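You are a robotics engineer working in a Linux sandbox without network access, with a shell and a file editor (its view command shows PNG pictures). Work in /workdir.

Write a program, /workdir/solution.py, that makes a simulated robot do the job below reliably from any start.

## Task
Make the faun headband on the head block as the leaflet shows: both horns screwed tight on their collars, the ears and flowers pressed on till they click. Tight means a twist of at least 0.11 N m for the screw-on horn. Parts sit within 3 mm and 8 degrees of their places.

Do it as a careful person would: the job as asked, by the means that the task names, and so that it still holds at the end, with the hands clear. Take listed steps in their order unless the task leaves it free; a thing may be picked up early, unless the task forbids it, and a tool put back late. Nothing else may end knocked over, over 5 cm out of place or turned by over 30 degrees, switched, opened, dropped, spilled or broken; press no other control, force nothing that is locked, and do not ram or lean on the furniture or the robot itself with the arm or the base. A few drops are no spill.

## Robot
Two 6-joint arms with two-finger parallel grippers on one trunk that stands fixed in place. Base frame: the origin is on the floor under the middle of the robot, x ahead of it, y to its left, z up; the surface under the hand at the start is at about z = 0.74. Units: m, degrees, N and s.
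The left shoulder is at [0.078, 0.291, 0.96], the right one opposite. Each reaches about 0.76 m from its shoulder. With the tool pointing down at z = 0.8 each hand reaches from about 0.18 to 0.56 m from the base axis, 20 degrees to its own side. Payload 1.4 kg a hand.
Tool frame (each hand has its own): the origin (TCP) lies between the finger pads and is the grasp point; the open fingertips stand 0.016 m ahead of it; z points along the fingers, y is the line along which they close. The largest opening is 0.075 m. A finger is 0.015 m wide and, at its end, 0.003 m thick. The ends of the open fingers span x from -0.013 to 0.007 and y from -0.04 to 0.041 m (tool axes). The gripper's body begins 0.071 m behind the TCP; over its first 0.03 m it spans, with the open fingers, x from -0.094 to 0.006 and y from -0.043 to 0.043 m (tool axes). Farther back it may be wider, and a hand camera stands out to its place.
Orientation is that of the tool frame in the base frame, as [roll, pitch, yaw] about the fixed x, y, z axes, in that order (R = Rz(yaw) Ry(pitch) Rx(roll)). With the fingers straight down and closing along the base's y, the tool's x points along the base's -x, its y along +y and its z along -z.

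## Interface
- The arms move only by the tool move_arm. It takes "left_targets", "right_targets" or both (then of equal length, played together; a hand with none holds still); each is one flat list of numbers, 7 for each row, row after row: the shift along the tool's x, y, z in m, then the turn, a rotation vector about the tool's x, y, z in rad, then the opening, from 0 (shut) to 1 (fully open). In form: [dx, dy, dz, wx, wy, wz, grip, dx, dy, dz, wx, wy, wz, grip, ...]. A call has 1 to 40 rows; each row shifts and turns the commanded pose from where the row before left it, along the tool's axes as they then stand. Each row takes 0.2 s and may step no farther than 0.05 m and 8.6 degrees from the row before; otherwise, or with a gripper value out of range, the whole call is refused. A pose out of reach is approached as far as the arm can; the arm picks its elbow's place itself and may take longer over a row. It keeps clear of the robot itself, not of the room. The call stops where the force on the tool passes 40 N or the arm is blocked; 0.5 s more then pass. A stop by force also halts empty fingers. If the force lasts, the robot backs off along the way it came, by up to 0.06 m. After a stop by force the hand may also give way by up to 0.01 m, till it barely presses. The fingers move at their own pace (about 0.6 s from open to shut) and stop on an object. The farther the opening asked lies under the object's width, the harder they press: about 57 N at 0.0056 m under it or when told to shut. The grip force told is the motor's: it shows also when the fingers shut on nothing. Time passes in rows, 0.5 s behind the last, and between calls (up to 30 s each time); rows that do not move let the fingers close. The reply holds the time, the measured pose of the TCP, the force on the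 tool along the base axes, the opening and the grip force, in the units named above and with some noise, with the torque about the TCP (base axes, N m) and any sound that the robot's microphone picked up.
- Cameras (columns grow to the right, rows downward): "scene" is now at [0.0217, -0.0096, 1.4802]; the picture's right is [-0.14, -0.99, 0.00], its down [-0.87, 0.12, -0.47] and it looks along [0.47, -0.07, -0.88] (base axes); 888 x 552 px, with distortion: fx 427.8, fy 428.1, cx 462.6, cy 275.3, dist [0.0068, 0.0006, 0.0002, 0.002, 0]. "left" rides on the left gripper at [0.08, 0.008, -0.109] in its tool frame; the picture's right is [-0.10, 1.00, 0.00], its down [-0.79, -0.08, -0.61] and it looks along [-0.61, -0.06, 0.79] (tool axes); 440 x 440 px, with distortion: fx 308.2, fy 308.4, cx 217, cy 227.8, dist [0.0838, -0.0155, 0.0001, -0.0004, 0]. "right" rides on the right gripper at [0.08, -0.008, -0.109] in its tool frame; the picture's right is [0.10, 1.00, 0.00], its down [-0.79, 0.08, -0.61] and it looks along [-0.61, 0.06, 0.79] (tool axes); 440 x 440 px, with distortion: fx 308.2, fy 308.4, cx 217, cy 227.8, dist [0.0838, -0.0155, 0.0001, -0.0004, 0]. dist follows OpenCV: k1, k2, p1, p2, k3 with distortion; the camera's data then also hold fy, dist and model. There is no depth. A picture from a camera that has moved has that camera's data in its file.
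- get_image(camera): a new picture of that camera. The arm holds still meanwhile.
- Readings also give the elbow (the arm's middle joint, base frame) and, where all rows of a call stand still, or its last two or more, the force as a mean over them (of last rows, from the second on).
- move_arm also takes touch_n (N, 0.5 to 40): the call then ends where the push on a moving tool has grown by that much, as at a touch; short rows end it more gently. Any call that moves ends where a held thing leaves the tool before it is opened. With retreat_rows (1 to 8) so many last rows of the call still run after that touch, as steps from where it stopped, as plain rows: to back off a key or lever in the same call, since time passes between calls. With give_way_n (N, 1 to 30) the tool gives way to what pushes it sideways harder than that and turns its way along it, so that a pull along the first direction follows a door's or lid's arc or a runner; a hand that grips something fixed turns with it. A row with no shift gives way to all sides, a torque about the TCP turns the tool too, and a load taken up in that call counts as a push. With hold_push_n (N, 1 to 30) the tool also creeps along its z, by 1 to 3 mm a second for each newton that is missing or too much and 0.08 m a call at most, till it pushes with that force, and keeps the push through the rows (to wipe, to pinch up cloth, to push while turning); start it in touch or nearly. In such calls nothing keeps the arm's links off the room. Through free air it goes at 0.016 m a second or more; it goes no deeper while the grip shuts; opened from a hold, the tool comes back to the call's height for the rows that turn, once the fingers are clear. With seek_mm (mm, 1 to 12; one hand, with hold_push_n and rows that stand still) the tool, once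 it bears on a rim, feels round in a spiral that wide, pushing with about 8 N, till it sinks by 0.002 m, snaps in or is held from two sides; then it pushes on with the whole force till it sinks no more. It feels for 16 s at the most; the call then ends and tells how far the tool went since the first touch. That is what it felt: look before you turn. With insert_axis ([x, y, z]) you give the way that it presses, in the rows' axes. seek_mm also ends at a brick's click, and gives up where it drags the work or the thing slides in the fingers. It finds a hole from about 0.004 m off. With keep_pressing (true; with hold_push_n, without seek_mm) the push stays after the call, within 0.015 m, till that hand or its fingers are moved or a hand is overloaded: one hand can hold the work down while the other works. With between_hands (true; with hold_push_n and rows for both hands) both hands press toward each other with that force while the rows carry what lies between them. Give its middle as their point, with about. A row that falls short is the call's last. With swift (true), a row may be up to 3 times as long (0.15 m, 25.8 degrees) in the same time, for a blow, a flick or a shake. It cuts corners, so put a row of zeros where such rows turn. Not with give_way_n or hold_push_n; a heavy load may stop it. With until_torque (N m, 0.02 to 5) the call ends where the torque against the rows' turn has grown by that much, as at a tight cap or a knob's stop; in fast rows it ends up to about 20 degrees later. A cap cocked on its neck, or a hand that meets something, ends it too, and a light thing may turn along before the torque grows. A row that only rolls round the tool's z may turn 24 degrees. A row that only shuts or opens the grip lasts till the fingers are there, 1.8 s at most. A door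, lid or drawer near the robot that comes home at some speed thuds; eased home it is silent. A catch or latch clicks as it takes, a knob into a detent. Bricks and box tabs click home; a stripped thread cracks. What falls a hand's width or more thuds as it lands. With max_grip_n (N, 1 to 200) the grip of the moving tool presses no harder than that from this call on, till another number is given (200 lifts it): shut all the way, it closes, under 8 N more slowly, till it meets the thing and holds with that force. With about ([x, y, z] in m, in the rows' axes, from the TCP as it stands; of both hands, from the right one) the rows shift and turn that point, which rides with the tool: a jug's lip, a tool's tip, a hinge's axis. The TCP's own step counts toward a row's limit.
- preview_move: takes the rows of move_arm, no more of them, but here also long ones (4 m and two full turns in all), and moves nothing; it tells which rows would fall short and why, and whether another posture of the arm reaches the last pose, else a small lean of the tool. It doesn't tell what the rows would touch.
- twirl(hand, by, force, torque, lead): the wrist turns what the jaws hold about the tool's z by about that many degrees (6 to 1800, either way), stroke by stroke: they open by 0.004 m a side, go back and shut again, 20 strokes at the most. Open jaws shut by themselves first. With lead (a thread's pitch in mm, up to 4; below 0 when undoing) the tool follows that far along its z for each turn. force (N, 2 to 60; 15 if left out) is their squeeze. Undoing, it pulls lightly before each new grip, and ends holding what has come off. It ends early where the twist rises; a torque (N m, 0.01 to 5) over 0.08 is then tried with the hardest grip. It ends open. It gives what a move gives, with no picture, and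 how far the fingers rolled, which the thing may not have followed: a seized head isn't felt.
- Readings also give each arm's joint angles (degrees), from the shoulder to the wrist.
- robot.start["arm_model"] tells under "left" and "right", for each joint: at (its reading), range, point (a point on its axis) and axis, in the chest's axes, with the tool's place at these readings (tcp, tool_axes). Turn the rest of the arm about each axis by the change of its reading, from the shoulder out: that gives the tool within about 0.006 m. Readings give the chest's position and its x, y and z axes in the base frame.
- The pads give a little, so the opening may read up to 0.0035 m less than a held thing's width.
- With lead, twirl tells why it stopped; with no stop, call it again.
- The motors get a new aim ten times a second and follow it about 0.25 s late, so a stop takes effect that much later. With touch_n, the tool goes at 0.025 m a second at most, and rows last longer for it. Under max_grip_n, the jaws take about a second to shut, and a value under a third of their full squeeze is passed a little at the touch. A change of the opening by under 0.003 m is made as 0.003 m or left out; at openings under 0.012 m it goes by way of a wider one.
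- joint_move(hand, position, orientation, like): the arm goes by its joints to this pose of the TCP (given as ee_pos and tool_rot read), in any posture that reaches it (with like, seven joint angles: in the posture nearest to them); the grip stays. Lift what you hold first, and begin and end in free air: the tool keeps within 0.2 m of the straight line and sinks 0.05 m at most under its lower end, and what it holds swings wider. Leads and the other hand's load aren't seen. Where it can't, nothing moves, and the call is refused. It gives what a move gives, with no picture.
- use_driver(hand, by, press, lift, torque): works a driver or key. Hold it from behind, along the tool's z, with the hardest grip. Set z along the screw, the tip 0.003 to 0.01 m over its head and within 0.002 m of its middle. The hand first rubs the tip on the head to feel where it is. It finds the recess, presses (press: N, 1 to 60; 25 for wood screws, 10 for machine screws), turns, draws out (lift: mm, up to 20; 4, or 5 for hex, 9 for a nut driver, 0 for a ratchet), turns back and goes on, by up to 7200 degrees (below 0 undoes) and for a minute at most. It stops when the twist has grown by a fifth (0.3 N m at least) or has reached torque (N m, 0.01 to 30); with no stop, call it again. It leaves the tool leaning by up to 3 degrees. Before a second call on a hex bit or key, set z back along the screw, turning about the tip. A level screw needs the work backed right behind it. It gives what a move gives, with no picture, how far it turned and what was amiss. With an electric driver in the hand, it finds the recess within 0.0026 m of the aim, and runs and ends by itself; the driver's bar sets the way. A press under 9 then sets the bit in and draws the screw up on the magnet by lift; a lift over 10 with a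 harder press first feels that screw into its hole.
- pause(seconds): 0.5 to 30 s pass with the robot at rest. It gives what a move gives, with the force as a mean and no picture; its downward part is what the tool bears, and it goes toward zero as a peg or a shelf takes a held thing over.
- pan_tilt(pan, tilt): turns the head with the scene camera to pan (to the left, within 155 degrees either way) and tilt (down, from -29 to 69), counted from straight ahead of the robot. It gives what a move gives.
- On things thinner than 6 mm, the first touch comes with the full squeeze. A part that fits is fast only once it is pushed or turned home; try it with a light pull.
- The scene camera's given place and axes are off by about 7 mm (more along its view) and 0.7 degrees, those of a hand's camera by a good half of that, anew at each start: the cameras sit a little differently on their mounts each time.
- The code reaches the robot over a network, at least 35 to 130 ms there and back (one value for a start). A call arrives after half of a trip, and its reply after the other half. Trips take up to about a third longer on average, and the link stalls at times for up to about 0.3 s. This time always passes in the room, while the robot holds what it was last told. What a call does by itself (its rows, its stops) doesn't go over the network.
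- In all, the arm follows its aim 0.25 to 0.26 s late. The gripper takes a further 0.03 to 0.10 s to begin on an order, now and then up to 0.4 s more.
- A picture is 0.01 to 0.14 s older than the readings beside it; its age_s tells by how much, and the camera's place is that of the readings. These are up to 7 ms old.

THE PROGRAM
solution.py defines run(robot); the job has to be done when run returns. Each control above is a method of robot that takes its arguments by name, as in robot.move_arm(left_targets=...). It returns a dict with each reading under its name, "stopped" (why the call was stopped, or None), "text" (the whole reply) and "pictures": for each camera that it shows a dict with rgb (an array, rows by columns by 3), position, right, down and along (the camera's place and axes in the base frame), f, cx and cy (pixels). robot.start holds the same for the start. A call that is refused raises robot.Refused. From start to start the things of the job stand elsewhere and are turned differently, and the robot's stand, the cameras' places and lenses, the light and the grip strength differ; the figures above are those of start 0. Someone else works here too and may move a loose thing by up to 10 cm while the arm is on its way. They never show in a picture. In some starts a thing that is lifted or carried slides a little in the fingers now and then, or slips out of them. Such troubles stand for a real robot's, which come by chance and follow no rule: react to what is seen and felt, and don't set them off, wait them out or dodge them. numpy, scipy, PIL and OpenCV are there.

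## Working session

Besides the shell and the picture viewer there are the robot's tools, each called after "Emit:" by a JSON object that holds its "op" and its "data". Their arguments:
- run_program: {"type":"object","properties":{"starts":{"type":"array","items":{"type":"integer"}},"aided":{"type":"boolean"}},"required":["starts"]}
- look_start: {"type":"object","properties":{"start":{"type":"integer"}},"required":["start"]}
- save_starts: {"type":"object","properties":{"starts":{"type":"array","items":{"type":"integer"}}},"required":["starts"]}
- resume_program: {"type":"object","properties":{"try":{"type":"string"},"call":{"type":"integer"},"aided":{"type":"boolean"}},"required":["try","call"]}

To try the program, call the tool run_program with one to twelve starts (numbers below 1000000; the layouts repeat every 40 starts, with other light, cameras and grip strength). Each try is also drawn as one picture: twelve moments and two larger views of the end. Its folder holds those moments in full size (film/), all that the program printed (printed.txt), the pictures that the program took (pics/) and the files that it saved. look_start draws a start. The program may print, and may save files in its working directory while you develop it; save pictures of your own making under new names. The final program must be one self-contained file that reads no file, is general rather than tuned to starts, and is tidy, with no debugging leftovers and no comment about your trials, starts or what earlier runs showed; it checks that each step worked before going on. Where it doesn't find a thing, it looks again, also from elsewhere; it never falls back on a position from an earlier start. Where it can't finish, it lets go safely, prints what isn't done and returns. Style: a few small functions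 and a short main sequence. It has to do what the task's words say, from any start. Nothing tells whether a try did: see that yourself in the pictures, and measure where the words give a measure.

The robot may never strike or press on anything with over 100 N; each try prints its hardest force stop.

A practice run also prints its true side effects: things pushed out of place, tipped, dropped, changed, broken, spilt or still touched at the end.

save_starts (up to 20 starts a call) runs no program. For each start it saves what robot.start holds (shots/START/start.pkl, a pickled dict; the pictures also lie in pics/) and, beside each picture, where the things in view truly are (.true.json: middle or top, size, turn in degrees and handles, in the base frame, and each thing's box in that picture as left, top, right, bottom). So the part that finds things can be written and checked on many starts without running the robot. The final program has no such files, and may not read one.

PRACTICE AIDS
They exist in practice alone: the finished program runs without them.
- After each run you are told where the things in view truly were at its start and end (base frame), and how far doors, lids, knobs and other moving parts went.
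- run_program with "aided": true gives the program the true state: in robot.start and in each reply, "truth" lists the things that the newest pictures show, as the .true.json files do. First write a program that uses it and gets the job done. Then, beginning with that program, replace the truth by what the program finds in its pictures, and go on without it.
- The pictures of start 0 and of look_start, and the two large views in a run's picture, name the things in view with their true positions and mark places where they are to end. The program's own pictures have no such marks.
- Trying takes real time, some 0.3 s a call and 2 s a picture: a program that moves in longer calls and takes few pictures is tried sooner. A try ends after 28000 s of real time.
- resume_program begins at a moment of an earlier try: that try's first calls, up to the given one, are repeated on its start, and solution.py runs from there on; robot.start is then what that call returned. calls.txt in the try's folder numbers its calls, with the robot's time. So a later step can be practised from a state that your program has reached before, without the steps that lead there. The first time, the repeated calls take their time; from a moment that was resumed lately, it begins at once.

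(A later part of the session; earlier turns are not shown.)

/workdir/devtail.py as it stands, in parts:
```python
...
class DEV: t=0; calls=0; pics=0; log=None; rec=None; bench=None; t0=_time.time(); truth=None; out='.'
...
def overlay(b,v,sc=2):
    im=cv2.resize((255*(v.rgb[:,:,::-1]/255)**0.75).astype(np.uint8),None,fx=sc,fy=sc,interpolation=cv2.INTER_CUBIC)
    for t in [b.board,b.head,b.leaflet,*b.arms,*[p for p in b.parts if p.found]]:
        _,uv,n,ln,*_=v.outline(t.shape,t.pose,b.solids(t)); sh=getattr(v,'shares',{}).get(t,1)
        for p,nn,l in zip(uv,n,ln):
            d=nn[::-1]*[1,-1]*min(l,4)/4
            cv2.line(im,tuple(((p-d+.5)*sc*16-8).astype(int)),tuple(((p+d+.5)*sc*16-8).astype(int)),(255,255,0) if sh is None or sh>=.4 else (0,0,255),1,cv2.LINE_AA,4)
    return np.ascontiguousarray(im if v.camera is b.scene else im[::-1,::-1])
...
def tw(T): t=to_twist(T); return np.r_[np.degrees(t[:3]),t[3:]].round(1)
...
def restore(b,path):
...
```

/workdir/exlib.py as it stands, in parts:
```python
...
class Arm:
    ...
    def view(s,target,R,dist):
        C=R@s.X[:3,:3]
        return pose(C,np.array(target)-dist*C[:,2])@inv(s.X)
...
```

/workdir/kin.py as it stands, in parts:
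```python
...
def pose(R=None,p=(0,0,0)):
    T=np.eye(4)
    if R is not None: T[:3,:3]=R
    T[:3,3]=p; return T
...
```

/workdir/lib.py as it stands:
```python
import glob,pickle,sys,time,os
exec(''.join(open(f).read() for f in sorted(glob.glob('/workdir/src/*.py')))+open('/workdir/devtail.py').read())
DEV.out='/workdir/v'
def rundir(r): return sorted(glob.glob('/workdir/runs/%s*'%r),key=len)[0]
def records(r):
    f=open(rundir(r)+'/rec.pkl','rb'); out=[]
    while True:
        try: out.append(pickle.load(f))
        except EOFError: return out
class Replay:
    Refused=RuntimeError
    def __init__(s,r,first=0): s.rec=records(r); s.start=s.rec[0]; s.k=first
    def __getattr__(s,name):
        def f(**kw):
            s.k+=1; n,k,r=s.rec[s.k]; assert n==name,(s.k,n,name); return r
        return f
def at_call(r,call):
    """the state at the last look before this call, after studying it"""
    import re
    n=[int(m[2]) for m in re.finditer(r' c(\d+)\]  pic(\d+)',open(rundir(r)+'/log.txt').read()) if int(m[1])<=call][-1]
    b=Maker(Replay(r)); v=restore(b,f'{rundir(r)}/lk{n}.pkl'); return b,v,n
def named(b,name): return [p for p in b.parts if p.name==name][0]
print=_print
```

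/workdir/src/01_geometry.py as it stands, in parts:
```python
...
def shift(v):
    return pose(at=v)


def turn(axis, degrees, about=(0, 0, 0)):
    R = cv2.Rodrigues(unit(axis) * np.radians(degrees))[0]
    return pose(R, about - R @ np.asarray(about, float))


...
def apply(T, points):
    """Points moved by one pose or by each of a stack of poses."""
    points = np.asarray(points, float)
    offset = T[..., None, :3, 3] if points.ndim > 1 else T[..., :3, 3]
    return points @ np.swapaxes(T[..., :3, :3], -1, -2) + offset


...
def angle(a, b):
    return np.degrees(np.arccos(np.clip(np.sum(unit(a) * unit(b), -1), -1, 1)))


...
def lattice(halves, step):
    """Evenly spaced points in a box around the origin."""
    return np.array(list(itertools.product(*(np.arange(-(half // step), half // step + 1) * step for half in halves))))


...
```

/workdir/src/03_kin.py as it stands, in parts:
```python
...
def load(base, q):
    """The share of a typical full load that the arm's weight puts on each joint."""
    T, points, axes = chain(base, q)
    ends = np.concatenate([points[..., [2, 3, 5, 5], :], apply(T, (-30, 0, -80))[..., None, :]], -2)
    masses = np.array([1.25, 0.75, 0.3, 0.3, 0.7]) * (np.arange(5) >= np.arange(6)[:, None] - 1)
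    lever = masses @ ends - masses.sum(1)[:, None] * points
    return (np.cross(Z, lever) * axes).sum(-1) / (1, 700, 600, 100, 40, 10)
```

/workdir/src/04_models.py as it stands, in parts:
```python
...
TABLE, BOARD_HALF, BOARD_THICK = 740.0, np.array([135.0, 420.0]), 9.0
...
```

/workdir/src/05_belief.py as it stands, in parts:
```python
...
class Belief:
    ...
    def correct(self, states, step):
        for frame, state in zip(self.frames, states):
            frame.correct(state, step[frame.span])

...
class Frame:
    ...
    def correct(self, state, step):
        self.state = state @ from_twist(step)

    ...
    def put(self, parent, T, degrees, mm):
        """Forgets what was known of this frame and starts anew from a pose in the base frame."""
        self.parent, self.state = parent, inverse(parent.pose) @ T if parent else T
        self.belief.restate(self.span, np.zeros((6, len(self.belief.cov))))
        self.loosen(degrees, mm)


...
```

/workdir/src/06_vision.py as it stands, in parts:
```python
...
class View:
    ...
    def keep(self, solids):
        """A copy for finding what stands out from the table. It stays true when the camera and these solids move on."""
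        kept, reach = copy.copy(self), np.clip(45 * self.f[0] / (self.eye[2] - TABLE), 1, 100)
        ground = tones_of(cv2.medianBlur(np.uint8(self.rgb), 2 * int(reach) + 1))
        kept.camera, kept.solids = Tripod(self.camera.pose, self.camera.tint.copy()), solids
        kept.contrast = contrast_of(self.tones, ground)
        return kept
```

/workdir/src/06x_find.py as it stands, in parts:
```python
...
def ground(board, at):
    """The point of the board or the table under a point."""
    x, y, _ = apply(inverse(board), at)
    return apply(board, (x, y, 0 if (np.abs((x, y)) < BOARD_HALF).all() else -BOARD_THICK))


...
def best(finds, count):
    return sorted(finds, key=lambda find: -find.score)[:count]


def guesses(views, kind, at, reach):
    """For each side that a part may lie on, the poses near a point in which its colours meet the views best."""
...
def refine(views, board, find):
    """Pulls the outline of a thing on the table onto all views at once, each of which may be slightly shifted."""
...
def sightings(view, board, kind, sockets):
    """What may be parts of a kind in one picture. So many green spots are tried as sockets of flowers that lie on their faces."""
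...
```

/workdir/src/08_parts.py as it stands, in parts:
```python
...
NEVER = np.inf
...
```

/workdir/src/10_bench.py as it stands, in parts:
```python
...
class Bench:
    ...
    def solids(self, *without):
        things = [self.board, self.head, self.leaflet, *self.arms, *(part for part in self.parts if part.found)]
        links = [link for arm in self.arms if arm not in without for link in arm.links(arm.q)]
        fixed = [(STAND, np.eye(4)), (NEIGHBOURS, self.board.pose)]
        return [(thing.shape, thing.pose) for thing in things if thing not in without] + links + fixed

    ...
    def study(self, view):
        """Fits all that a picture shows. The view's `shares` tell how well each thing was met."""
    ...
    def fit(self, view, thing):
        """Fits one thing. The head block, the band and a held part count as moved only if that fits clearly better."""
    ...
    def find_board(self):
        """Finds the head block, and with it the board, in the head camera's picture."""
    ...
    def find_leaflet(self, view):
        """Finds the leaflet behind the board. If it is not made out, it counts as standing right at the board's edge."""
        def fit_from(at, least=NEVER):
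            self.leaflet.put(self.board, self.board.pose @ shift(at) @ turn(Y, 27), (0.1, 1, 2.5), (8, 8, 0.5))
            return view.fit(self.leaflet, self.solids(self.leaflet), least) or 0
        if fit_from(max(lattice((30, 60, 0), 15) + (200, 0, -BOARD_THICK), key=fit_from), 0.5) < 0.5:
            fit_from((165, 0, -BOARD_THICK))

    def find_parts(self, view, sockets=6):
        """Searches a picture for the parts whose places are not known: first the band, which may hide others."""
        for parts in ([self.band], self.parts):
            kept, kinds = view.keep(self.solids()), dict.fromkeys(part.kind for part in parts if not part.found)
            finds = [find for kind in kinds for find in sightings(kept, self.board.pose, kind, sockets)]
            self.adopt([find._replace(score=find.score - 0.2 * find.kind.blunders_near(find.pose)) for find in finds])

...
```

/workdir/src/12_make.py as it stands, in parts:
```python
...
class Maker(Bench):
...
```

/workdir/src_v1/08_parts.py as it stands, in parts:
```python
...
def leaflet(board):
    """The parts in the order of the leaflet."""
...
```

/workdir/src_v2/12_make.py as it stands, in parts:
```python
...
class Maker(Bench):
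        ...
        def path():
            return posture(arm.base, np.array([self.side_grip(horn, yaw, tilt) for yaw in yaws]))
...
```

View /tmp/a.png

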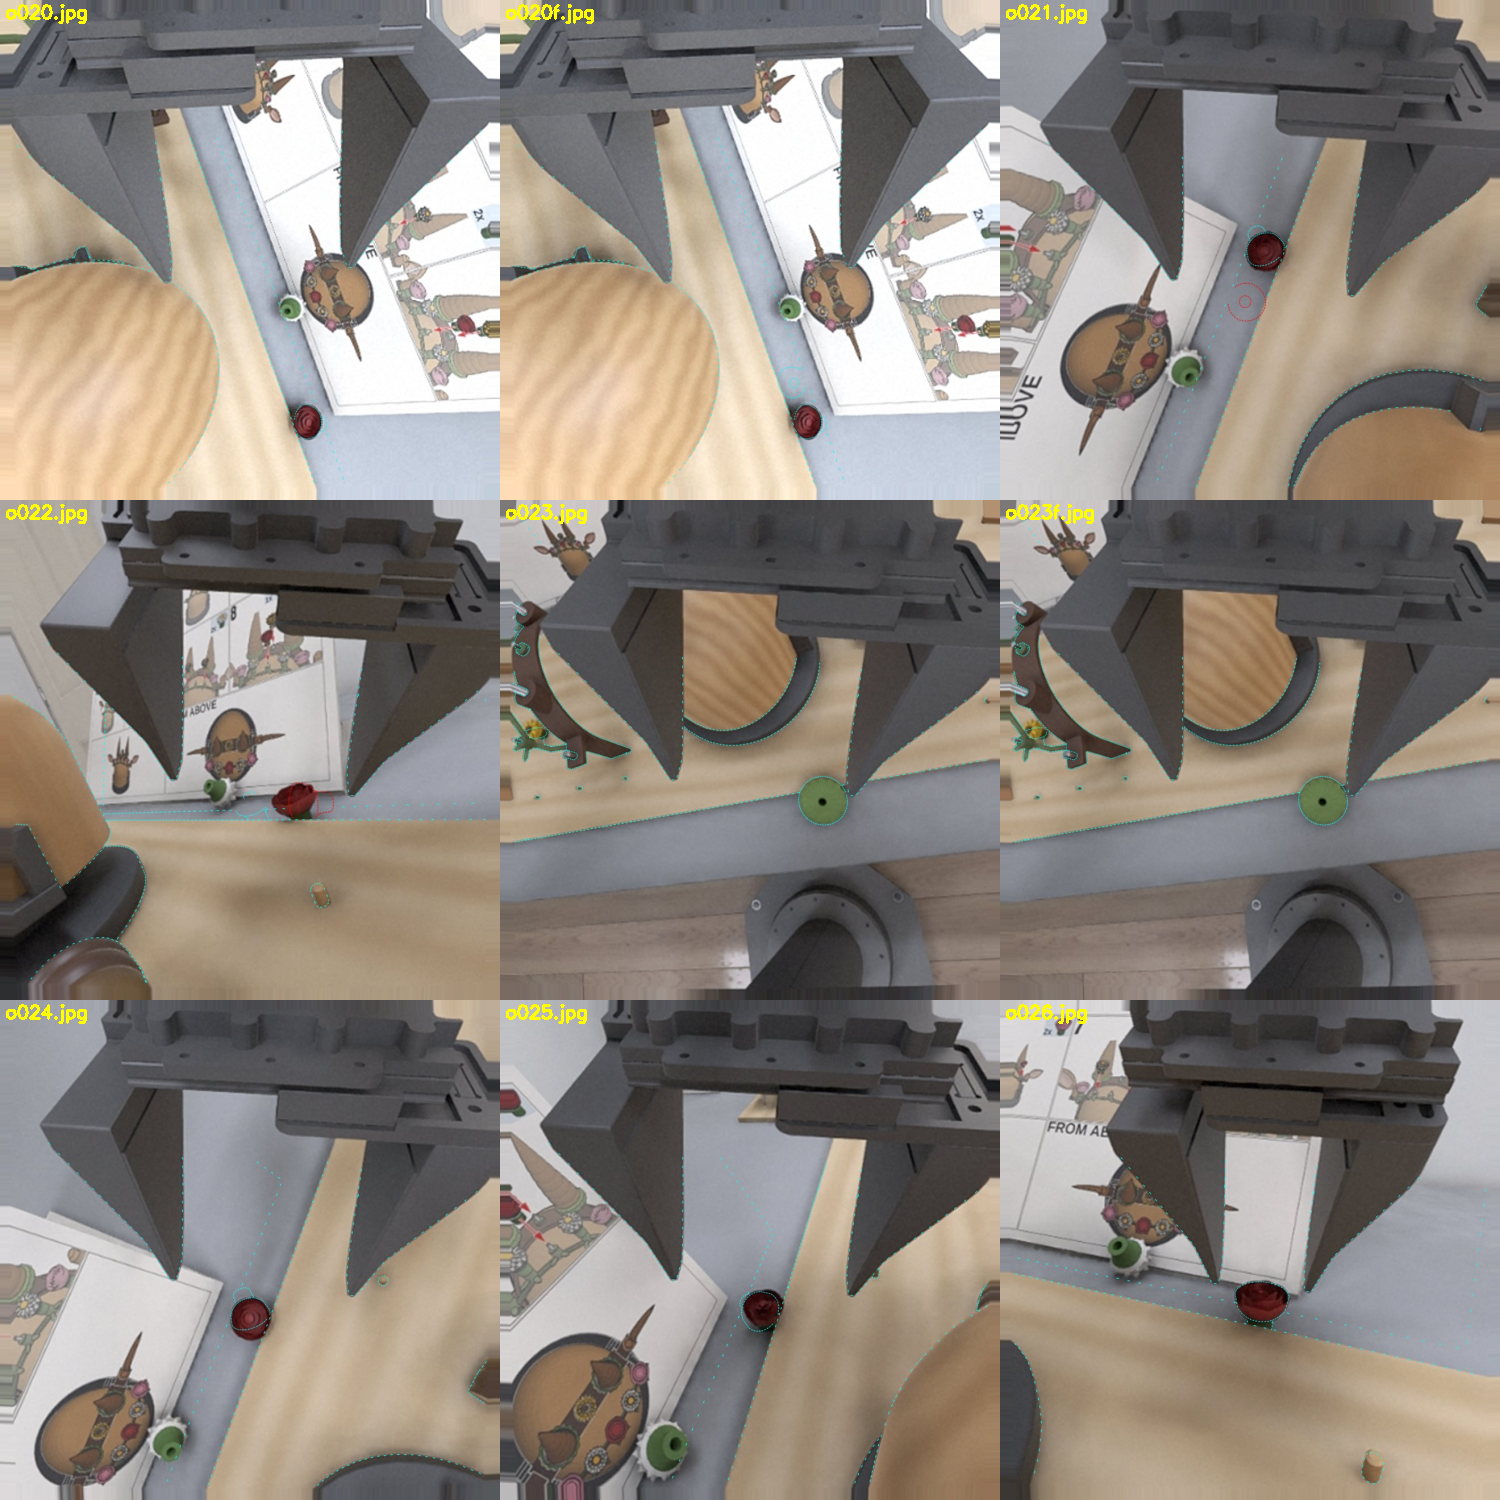

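```bash
cd /workdir && export OMP_NUM_THREADS=1; cat > /tmp/lf.py <<'E'
import sys; sys.path.insert(0,'/workdir')
from lib import *
def setup(d):
    x=pickle.load(open(d+'/lk1.pkl','rb')); pic={**x[3],'rgb':cv2.imdecode(x[3]['rgb'],1)}
    class R:
        def pan_tilt(s,**k): pass
        def get_image(s,camera): return {'text':'','pictures':{camera:pic}}
    r=R(); r.start=pickle.load(open(d+'/rec.pkl','rb')); b=Maker(r)
    for a,dd in zip(b.arms,[f for f in x[1] if 'read' in f]): a.read=dd['read']; a.correct(a.state,np.zeros(42))
    t={q['name']:q for q in x[4] or []}; l,h=t.get('headband leaflet'),t.get('head block')
    return b,b.find_board(),(l and h and ((1000*(np.array(l['centre'])-h['centre']))[:2].round(),l['yaw']+90))
if __name__=='__main__':
  ds=sorted(glob.glob('/workdir/runs/04[34]_start*')+glob.glob('/workdir/runs/023_start*'),reverse=True)[int(sys.argv[1])::2]
  for d in ds:
    b,v,t=setup(d); t0=time.time(); b.find_leaflet(v); t1=time.time()-t0; st=b.leaflet.state
    print(d.split('/')[-1],tw(st),'mid',apply(st,150*Z)[:2].round(),'true',t,'share %.2f'%(v.fit(b.leaflet,b.solids(b.leaflet),NEVER) or 0),round(t1,1),flush=True)
    if d.endswith('72'): cv2.imwrite('/tmp/b.png',overlay(b,v))
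E
(python /tmp/lf.py 0 > /tmp/l0.txt 2>&1 &) ; python /tmp/lf.py 1; sleep 5; cat /tmp/l0.txt
```

```text
044_start68 [ -0.  27.   0. 165.  -0.  -9.] mid [233.  -0.] true None share 0.23 4.1
044_start63 [  0.6  27.8  -2.6 201.9  35.7  -8.1] mid [272.  32.] true None share 0.79 3.4
044_start56 [ -0.1  26.7   0.5 200.5 -77.   -9.3] mid [268. -76.] true None share 0.76 3.9
044_start112 [  0.2  27.   -0.6 182.4  77.6  -9.1] mid [250.  77.] true None share 0.52 3.8
023_start9 [  0.1  27.9  -0.6 218.4  50.7  -8. ] mid [289.  50.] true None share 0.87 3.5
023_start6 [ -0.  27.   0. 165.   0.  -9.] mid [233.   0.] true None share 0.18 3.9
023_start4 [  1.2  28.4  -5.  206.1  46.6  -7.3] mid [277.  40.] true None share 0.87 3.6
023_start2 [  0.3  26.3  -1.1 199.1 -34.   -9.9] mid [266. -35.] true None share 0.73 4.3
023_start11 [ -0.7  27.    3.  212.6  63.9  -9. ] mid [281.  68.] true None share 0.81 3.6
023_start1 [ -0.2  26.7   1.  183.4   5.   -9.3] mid [251.   6.] true None share 0.77 4.1
044_start72 [  0.  27.  -0. 165.  -0.  -9.] mid [233.  -0.] true None share 0.17 4.0
044_start66 [  1.5  27.4  -6.  209.6 -16.4  -8.4] mid [278. -24.] true None share 0.74 3.9
044_start61 [  0.7  26.9  -2.9 206.7  84.2  -9. ] mid [275.  81.] true None share 0.73 3.9
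044_start42 [  0.3  28.4  -1.3 189.1 -31.4  -7.2] mid [261. -33.] true None share 0.97 3.4
043_start152 [ -0.  27.  -0. 165.   0.  -9.] mid [233.   0.] true None share 0.17 4.3
023_start7 [  0.9  29.3  -3.6 199.8 -30.5  -6.2] mid [273. -35.] true None share 1.00 3.7
023_start5 [  0.   27.   -0.  211.2 -43.8  -9. ] mid [279. -44.] true None share 0.73 4.0
023_start3 [  0.1  27.8  -0.2 189.5   6.9  -8.1] mid [259.   7.] true None share 0.87 3.9
023_start13 [  2.2  27.1  -9.  205.5  48.1  -8.8] mid [273.  37.] true None share 0.76 4.1
023_start10 [  1.4  28.8  -5.6 186.6 -41.   -6.8] mid [259. -48.] true None share 1.00 3.3
```

View /tmp/b.png

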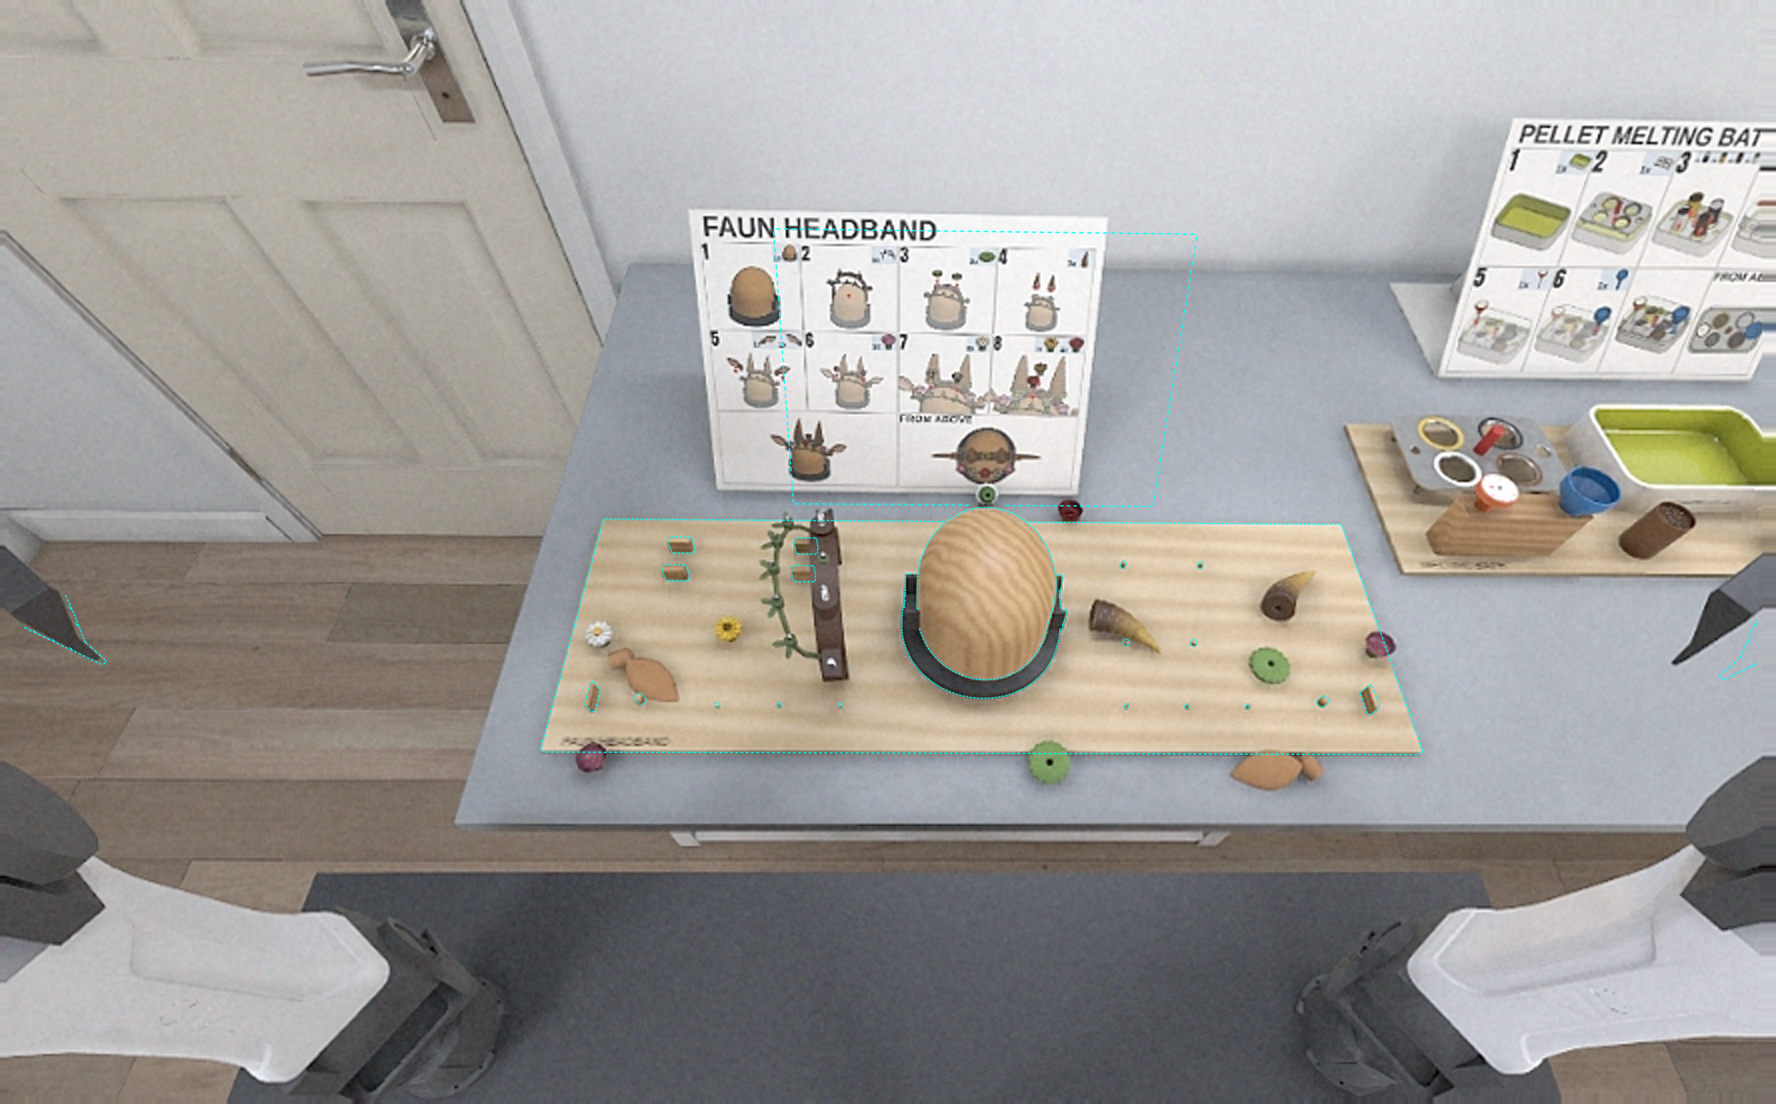

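```bash
cd /workdir && export OMP_NUM_THREADS=1; python - <<'E'
f='src/10_bench.py'; s=open(f).read()
a=s.index('        def fit_from(at, least=NEVER):'); b=s.index('    def find_parts')
s=s[:a]+'''        def fit_from(place, least=NEVER):
            self.leaflet.put(self.board, self.board.pose @ place @ turn(Y, 27), (0.1, 1, 2.5), (8, 8, 0.5))
            return view.fit(self.leaflet, self.solids(self.leaflet), least) or 0
        places = [shift(at + (200, 0, -BOARD_THICK)) @ turn(Z, yaw) for at in lattice((30, 105, 0), 15) for yaw in (-8, 0, 8)]
        if fit_from(max(places, key=fit_from), 0.5) < 0.5:
            fit_from(shift((165, 0, -BOARD_THICK)))

'''+s[b:]
open(f,'w').write(s)
E
(python /tmp/lf.py 0 > /tmp/l0.txt 2>&1 &) ; python /tmp/lf.py 1; sleep 6; cat /tmp/l0.txt
```

```text
044_start68 [ -1.1  26.6   4.4 196.6  95.7  -9.4] mid [264. 101.] true None share 0.81 17.4
044_start63 [  0.7  27.   -2.7 202.   36.1  -8.9] mid [270.  33.] true None share 0.78 18.0
044_start56 [ -0.1  27.5   0.5 214.  -83.9  -8.5] mid [283. -83.] true None share 0.82 19.1
044_start112 [  0.2  27.5  -0.6 193.8  92.1  -8.5] mid [263.  91.] true None share 0.94 19.9
023_start9 [  0.1  27.9  -0.6 218.4  50.7  -8. ] mid [289.  50.] true None share 0.87 17.9
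023_start6 [  2.4  26.5  -9.6 212.7 100.3  -9.4] mid [279.  89.] true None share 0.72 20.4
023_start4 [  1.2  28.4  -5.  206.1  46.6  -7.3] mid [277.  40.] true None share 0.87 18.3
023_start2 [  0.3  26.3  -1.1 199.1 -34.   -9.9] mid [266. -35.] true None share 0.73 18.6
023_start11 [ -0.7  26.8   3.  211.8  64.2  -9.1] mid [279.  68.] true None share 0.80 18.6
023_start1 [ -0.2  26.7   1.  183.4   5.   -9.3] mid [251.   6.] true None share 0.77 18.7
044_start72 [  0.2  27.5  -0.6 194.   92.8  -8.5] mid [263.  92.] true None share 0.96 17.9
044_start66 [  1.5  28.4  -6.8 210.2 -14.6  -7.2] mid [281. -23.] true None share 0.98 18.2
044_start61 [  0.8  27.1  -3.1 206.6  85.5  -8.9] mid [275.  82.] true None share 0.72 19.6
044_start42 [  0.3  28.4  -1.3 189.1 -31.4  -7.2] mid [261. -33.] true None share 0.97 18.7
043_start152 [  0.2  27.5  -0.6 194.4  93.4  -8.5] mid [264.  93.] true None share 0.91 19.4
023_start7 [  0.8  29.1  -4.  200.1 -30.3  -6.3] mid [273. -35.] true None share 1.00 18.7
023_start5 [  0.   27.   -0.  211.2 -43.8  -9. ] mid [279. -44.] true None share 0.73 20.5
023_start3 [  0.1  27.8  -0.2 189.5   6.9  -8.1] mid [259.   7.] true None share 0.87 19.9
023_start13 [  2.3  27.2  -9.7 218.2  44.7  -8.8] mid [286.  33.] true None share 0.89 19.5
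023_start10 [  1.4  28.8  -6.2 186.7 -39.9  -6.7] mid [259. -47.] true None share 1.00 17.6
```

```bash
cd /workdir && export OMP_NUM_THREADS=1; cat > /tmp/w.py <<'E'
import sys; sys.path.insert(0,'/workdir')
from lib import *
r='044_start72'; d=rundir(r); V={}
for n in (20,21,22,24,25):
    b=Maker(Replay(r)); v=restore(b,f'{d}/lk{n}.pkl'); DEV.pics=n; p=named(b,'right daisy'); p.found=0
    b.leaflet.state=shift((194,92.8,-8.5))@turn(Z,-0.6)@turn(Y,27.5); v=V[n]=b.study(v).keep(b.solids())
    print(n,[(round(float(f.score),2),*apply(f.pose,p.shape.centre).round().tolist()) for f in best(sightings(v,b.board.pose,p.kind,6),4)])
for pair in ((21,22),(24,25)):
    vs=[V[k] for k in pair]
    print(pair,[(round(float(f.score),2),round(angle(f.pose[:3,2],Z))) for f in best([refine(vs,b.board.pose,f) for f in guesses(vs,p.kind,ground(b.board.pose,(590,-95,755)),18)],4)])
E
python /tmp/w.py; grep -h "TOUCH left ear left 0" runs/044_start{72,112,68,56,61,63,42,66}/log.txt; sed -n '/TOUCH left ear left 0/,$p' runs/044_start66/log.txt | grep " pic" | cut -c1-130 | head -24; sed -n '/PRINT/,+3p' runs/044_start61/log.txt | cut -c1-200
```

```text
20 [(0.33, 595.0, -94.0, 754.0), (0.33, 595.0, -91.0, 755.0), (0.32, 595.0, -95.0, 754.0), (0.2, 449.0, 4.0, 766.0)]
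21 [(0.38, 592.0, -91.0, 756.0), (0.38, 592.0, -91.0, 756.0), (0.36, 592.0, -91.0, 756.0), (0.23, 625.0, -191.0, 753.0)]
22 [(0.22, 579.0, -109.0, 758.0), (0.16, 565.0, -148.0, 758.0), (0.11, 539.0, -37.0, 763.0), (0.11, 535.0, -36.0, 763.0)]
24 [(0.42, 591.0, -92.0, 756.0), (0.4, 591.0, -92.0, 756.0), (0.39, 591.0, -91.0, 756.0), (0.27, 594.0, -89.0, 755.0)]
25 [(0.38, 590.0, -94.0, 756.0), (0.26, 594.0, -96.0, 754.0), (0.22, 594.0, -98.0, 754.0), (0.19, 638.0, -214.0, 751.0)]
(21, 22) [(0.41, 139), (0.39, 136), (0.29, 101), (0.26, 102)]
(24, 25) [(0.39, 138), (0.38, 137), (0.28, 108), (0.26, 107)]
[ 417.6 c173] TOUCH left ear left 0 [ 0.84 -0.48  0.26  0.22 -0.13 -0.97]
[ 385.9 c153] TOUCH left ear left 0 [ 0.84 -0.48  0.26  0.22 -0.13 -0.97]
[ 401.3 c169] TOUCH left ear left 0 [ 0.93 -0.25  0.26  0.25 -0.07 -0.97]
[ 432.2 c194] TOUCH left ear left 0 [ 0.93 -0.25  0.26  0.25 -0.07 -0.97]
[ 344.4 c141] TOUCH left ear left 0 [ 0.93 -0.25  0.26  0.25 -0.07 -0.97]
[ 365.8 c143] TOUCH left ear left 0 [-0.47  0.85 -0.22  0.22 -0.13 -0.97]
[ 482.9 c192] TOUCH left ear left 0 [-0.68  0.7  -0.22  0.25 -0.07 -0.97]
[ 517.5 c207] TOUCH left ear left 0 [ 0.95 -0.24  0.22  0.18 -0.18 -0.97]
[ 374.8 c162] TOUCH left ear left 0 [ 0.97  0.01  0.22  0.22 -0.13 -0.97]
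[ 441.6 c198] TOUCH left ear left 0 [-0.68  0.7  -0.22  0.25 -0.07 -0.97]
[ 392.3 c166]  pic63 left fix [ 0.1 -0.   0.2 -0.6 -0.4 -0.2] head:0.98 board:0.99 headband:0.93 Lear:0.78 Lhorn:0.60 Lpink rose:0
[ 396.0 c169]  pic64 left fix [ 0.   0.1 -0.1  1.   0.2  0. ] head:0.94 board:0.98 headband:0.93 Lear:0.85 Lhorn:0.62 Lpink rose:0
[ 403.7 c174]  pic65 left fix [-0.1  0.1 -0.1  0.6  0.4 -0.2] head:0.96 board:0.99 headband:0.95 Lear:0.83 Lhorn:0.61 Lpink rose:0
[ 408.3 c177]  pic66 left fix [ 0.   0.   0.   0.  -0.1 -0.1] head:0.87 board:0.95 headband:0.92 Lear:0.78 Lhorn:0.60 Lpink rose:0
[ 413.7 c180]  pic67 left fix [ 0.  -0.  -0.  -0.  -0.   0.1] head:0.89 board:0.34 headband:0.95 Lear:0.83 Lhorn:0.64 Lpink rose:0
[ 418.6 c183]  pic68 left fix [-0.   0.  -0.   0.3  0.2  0. ] head:0.87 board:0.36 headband:0.94 Lear:0.80 Lhorn:0.64 Lpink rose:0
[ 423.4 c186]  pic69 left fix [ 0.   0.  -0.  -0.  -0.  -0.1] head:0.89 board:0.53 headband:0.87 Lear:0.79 Lhorn:0.62 Lpink rose:0
[ 428.3 c189]  pic70 left fix [-0.   0.   0.  -0.1  0.1 -0.1] head:0.94 board:0.98 headband:0.81 Lear:0.82 Lhorn:0.58 Lpink rose:0
[ 433.0 c192]  pic71 left fix [ 0.   0.  -0.   0.  -0.  -0.1] head:0.91 board:0.98 headband:0.90 Lear:0.83 Lhorn:0.57 Lpink rose:0
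[ 437.8 c195]  pic72 left fix [ 0.  -0.   0.  -0.3 -0.1  0. ] head:0.92 board:0.99 headband:0.85 Lear:0.60 Lhorn:0.65 Lpink rose:0
[ 441.6 c197]  pic73 left fix [ 0.  -0.   0.  -0.1 -0.2 -0.1] head:0.92 board:0.87 headband:0.94 Lear:0.59 Lhorn:0.64 Lpink rose:0
[ 441.6 c198]  pic74 right fix [-0. -0. -0.  0.  0.  0.] 
[ 448.8 c200]  pic75 left fix [-0.1 -0.2  0.  -0.8  0.3 -0.3] head:0.82 board:0.95 headband:0.87 Lear:0.65 Lhorn:0.77 Rdaisy:0.71
[ 452.4 c203]  pic76 left fix [-0.1 -0.1 -0.  -0.5  0.6 -0.1] head:0.76 board:0.91 headband:0.89 Lear:0.86 Lhorn:0.58 Rdaisy:0.76
[ 461.2 c209]  pic77 left fix [ 0.  -0.  -0.  -0.2  0.1 -0.1] head:0.93 board:0.94 headband:0.88 Lear:0.78 Lhorn:0.60 Rdaisy:0.66
[ 465.6 c212]  pic78 left fix [-0.  -0.  -0.  -0.2  0.2  0. ] head:1.00 board:0.89 headband:0.86 Lear:0.86 Ldaisy:0.61
[ 469.9 c215]  pic79 left fix [ 0.  -0.1 -0.  -0.5  0.  -0.1] head:0.97 board:0.89 headband:0.86 Lear:0.84 Ldaisy:0.58
[ 474.1 c218]  pic80 left fix [-0.   0.  -0.   0.   0.2  0.1] head:0.95 board:0.92 headband:0.87 Lear:0.82 Ldaisy:0.78
[ 478.3 c221]  pic81 left fix [ 0.   0.   0.   0.2 -0.1 -0.1] head:0.93 board:0.91 headband:0.88 Lear:0.84 Ldaisy:0.70
[ 482.6 c224]  pic82 left fix [-0.  -0.  -0.  -0.2  0.1 -0.1] head:0.90 board:0.88 headband:0.77 Lear:0.74 Ldaisy:0.73
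[ 486.9 c227]  pic83 left fix [-0.  -0.  -0.1 -0.5  0.2 -0. ] head:0.92 board:0.86 headband:0.84 Lear:0.82 Ldaisy:0.79
[ 491.4 c230]  pic84 left fix [-0.  -0.  -0.   0.  -0.  -0.1] head:0.95 board:0.90 headband:0.70 Lear:0.79 Ldaisy:0.68
[ 494.2 c232]  pic85 left fix [-0.  -0.1  0.1 -0.   0.   0. ] head:0.80 board:0.93 headband:0.90 Lear:0.84 Lhorn:0.77 Rdaisy:0.82
[ 494.2 c233]  pic86 right fix [ 0.  0.  0.  0. -0.  0.] 
[ 344.4 c141] PRINT left ear: the right arm finds no clear way ['poke', 'go', 'park', 'route']
[ 365.8 c143] TOUCH left ear left 0 [-0.47  0.85 -0.22  0.22 -0.13 -0.97]
[ 368.9 c144]   fingers left (0,) -> 0.0 8.3
[ 374.4 c146]  pic55 left fix [-0.1  0.1  0.1  1.   0.2  0.3] head:0.87 board:0.96 headband:0.84 Lear:0.76 Lpink rose:0.86 red rose:0.86
```

```bash
cd /workdir && ls src && cat src/*.py > solution.py && python -c "import solution; print('ok')" && cp solution.py solution_045.py && wc solution.py && diff solution_040.py solution.py
```

```text
01_geometry.py
02_shape.py
03_kin.py
04_models.py
05_belief.py
06_vision.py
06x_find.py
07_arm.py
08_parts.py
09_space.py
10_bench.py
11_plan.py
12_make.py
13_run.py
ok
  2186  13666 113565 solution.py
639c639,640
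<                 offsets = outline.normals @ slides[self.match(thing.shape, [thing.pose], shifts, self.covered(others, thing.centre)).argmax()]
---
>                 scores = self.match(thing.shape, [thing.pose], shifts, self.covered(others, thing.centre))
>                 offsets = outline.normals @ slides[scores.argmax()]
695c696
< CONVINCING = 0.2
---
> CONVINCING, SURE = 0.2, 0.4
711,712c712,713
< def leads(view, board, kind):
<     """Points of the table where a kind of part may lie."""
---
> def leads(view, board, kind, colours, count):
>     """Points of the table where, going by these colours, a kind of part may lie."""
721,722c722
<     pixels = view.blobs(set(kind.shape.colours) - {'steel', 'green'}, free, size, 14)
<     return [ground(board, view.at_height(pixel, height)) for pixel in pixels]
---
>     return [ground(board, view.at_height(pixel, height)) for pixel in view.blobs(colours, free, size, count)]
763a764,774
> def sightings(view, board, kind, sockets):
>     """What may be parts of a kind in one picture. So many green spots are tried as sockets of flowers that lie on their faces."""
>     def rough(colours, count, each):
>         points = leads(view, board, kind, colours, count)
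>         return [find for at in points for find in best(guesses([view], kind, at, 0.7 * kind.shape.radius + 5), each)]
>     finds = best(rough(set(kind.shape.colours) - {'steel', 'green'}, 14, 2), 8)
>     if kind.turns and 'green' in kind.shape.colours:
>         finds += rough(['green'], sockets, 1)
>     return [refine([view], board, find) for find in finds]
> 
> 
1450,1451c1461,1462
<         def fit_from(at, least=NEVER):
<             self.leaflet.put(self.board, self.board.pose @ shift(at) @ turn(Y, 27), (0.1, 1, 2.5), (8, 8, 0.5))
---
>         def fit_from(place, least=NEVER):
>             self.leaflet.put(self.board, self.board.pose @ place @ turn(Y, 27), (0.1, 1, 2.5), (8, 8, 0.5))
1453,1454c1464,1466
<         if fit_from(max(lattice((30, 60, 0), 15) + (200, 0, -BOARD_THICK), key=fit_from), 0.5) < 0.5:
<             fit_from((165, 0, -BOARD_THICK))
---
>         places = [shift(at + (200, 0, -BOARD_THICK)) @ turn(Z, yaw) for at in lattice((30, 105, 0), 15) for yaw in (-8, 0, 8)]
>         if fit_from(max(places, key=fit_from), 0.5) < 0.5:
>             fit_from(shift((165, 0, -BOARD_THICK)))
1456c1468
<     def find_parts(self, view):
---
>     def find_parts(self, view, sockets=6):
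1459,1462c1471,1472
<             views, finds = [view.keep(self.solids())], []
<             for kind in dict.fromkeys(part.kind for part in parts if not part.found):
<                 rough = [best(guesses(views, kind, at, 0.7 * kind.shape.radius + 5), 2) for at in leads(views[0], self.board.pose, kind)]
<                 finds += [refine(views, self.board.pose, find) for find in best(sum(rough, []), 8)]
---
>             kept, kinds = view.keep(self.solids()), dict.fromkeys(part.kind for part in parts if not part.found)
>             finds = [find for kind in kinds for find in sightings(kept, self.board.pose, kind, sockets)]
1488c1498
<         if find.score > 2 * CONVINCING:
---
>         if find.score > SURE:
1496c1506
<         """Looks at places of the board with the hands, as long as one of these parts is missing."""
---
>         """Looks at places of the board with the hands, as long as one of these parts is missing. Weak finds are checked."""
1498,1499c1508,1514
<             if not all(part.found for part in parts):
<                 self.find_parts(self.peer(apply(self.board.pose, (x, y, 15)), distance=(300, 370)))
---
>             for part in parts:
>                 if 0 < part.found < SURE:
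>                     with suppress(Trouble):
>                         self.inspect(part)
>             if all(part.found for part in parts):
>                 return
>             self.find_parts(self.peer(apply(self.board.pose, (x, y, 15)), distance=(300, 370)))
1535c1550
<         self.find_parts(view)
---
>         self.find_parts(view, sockets=0)
```

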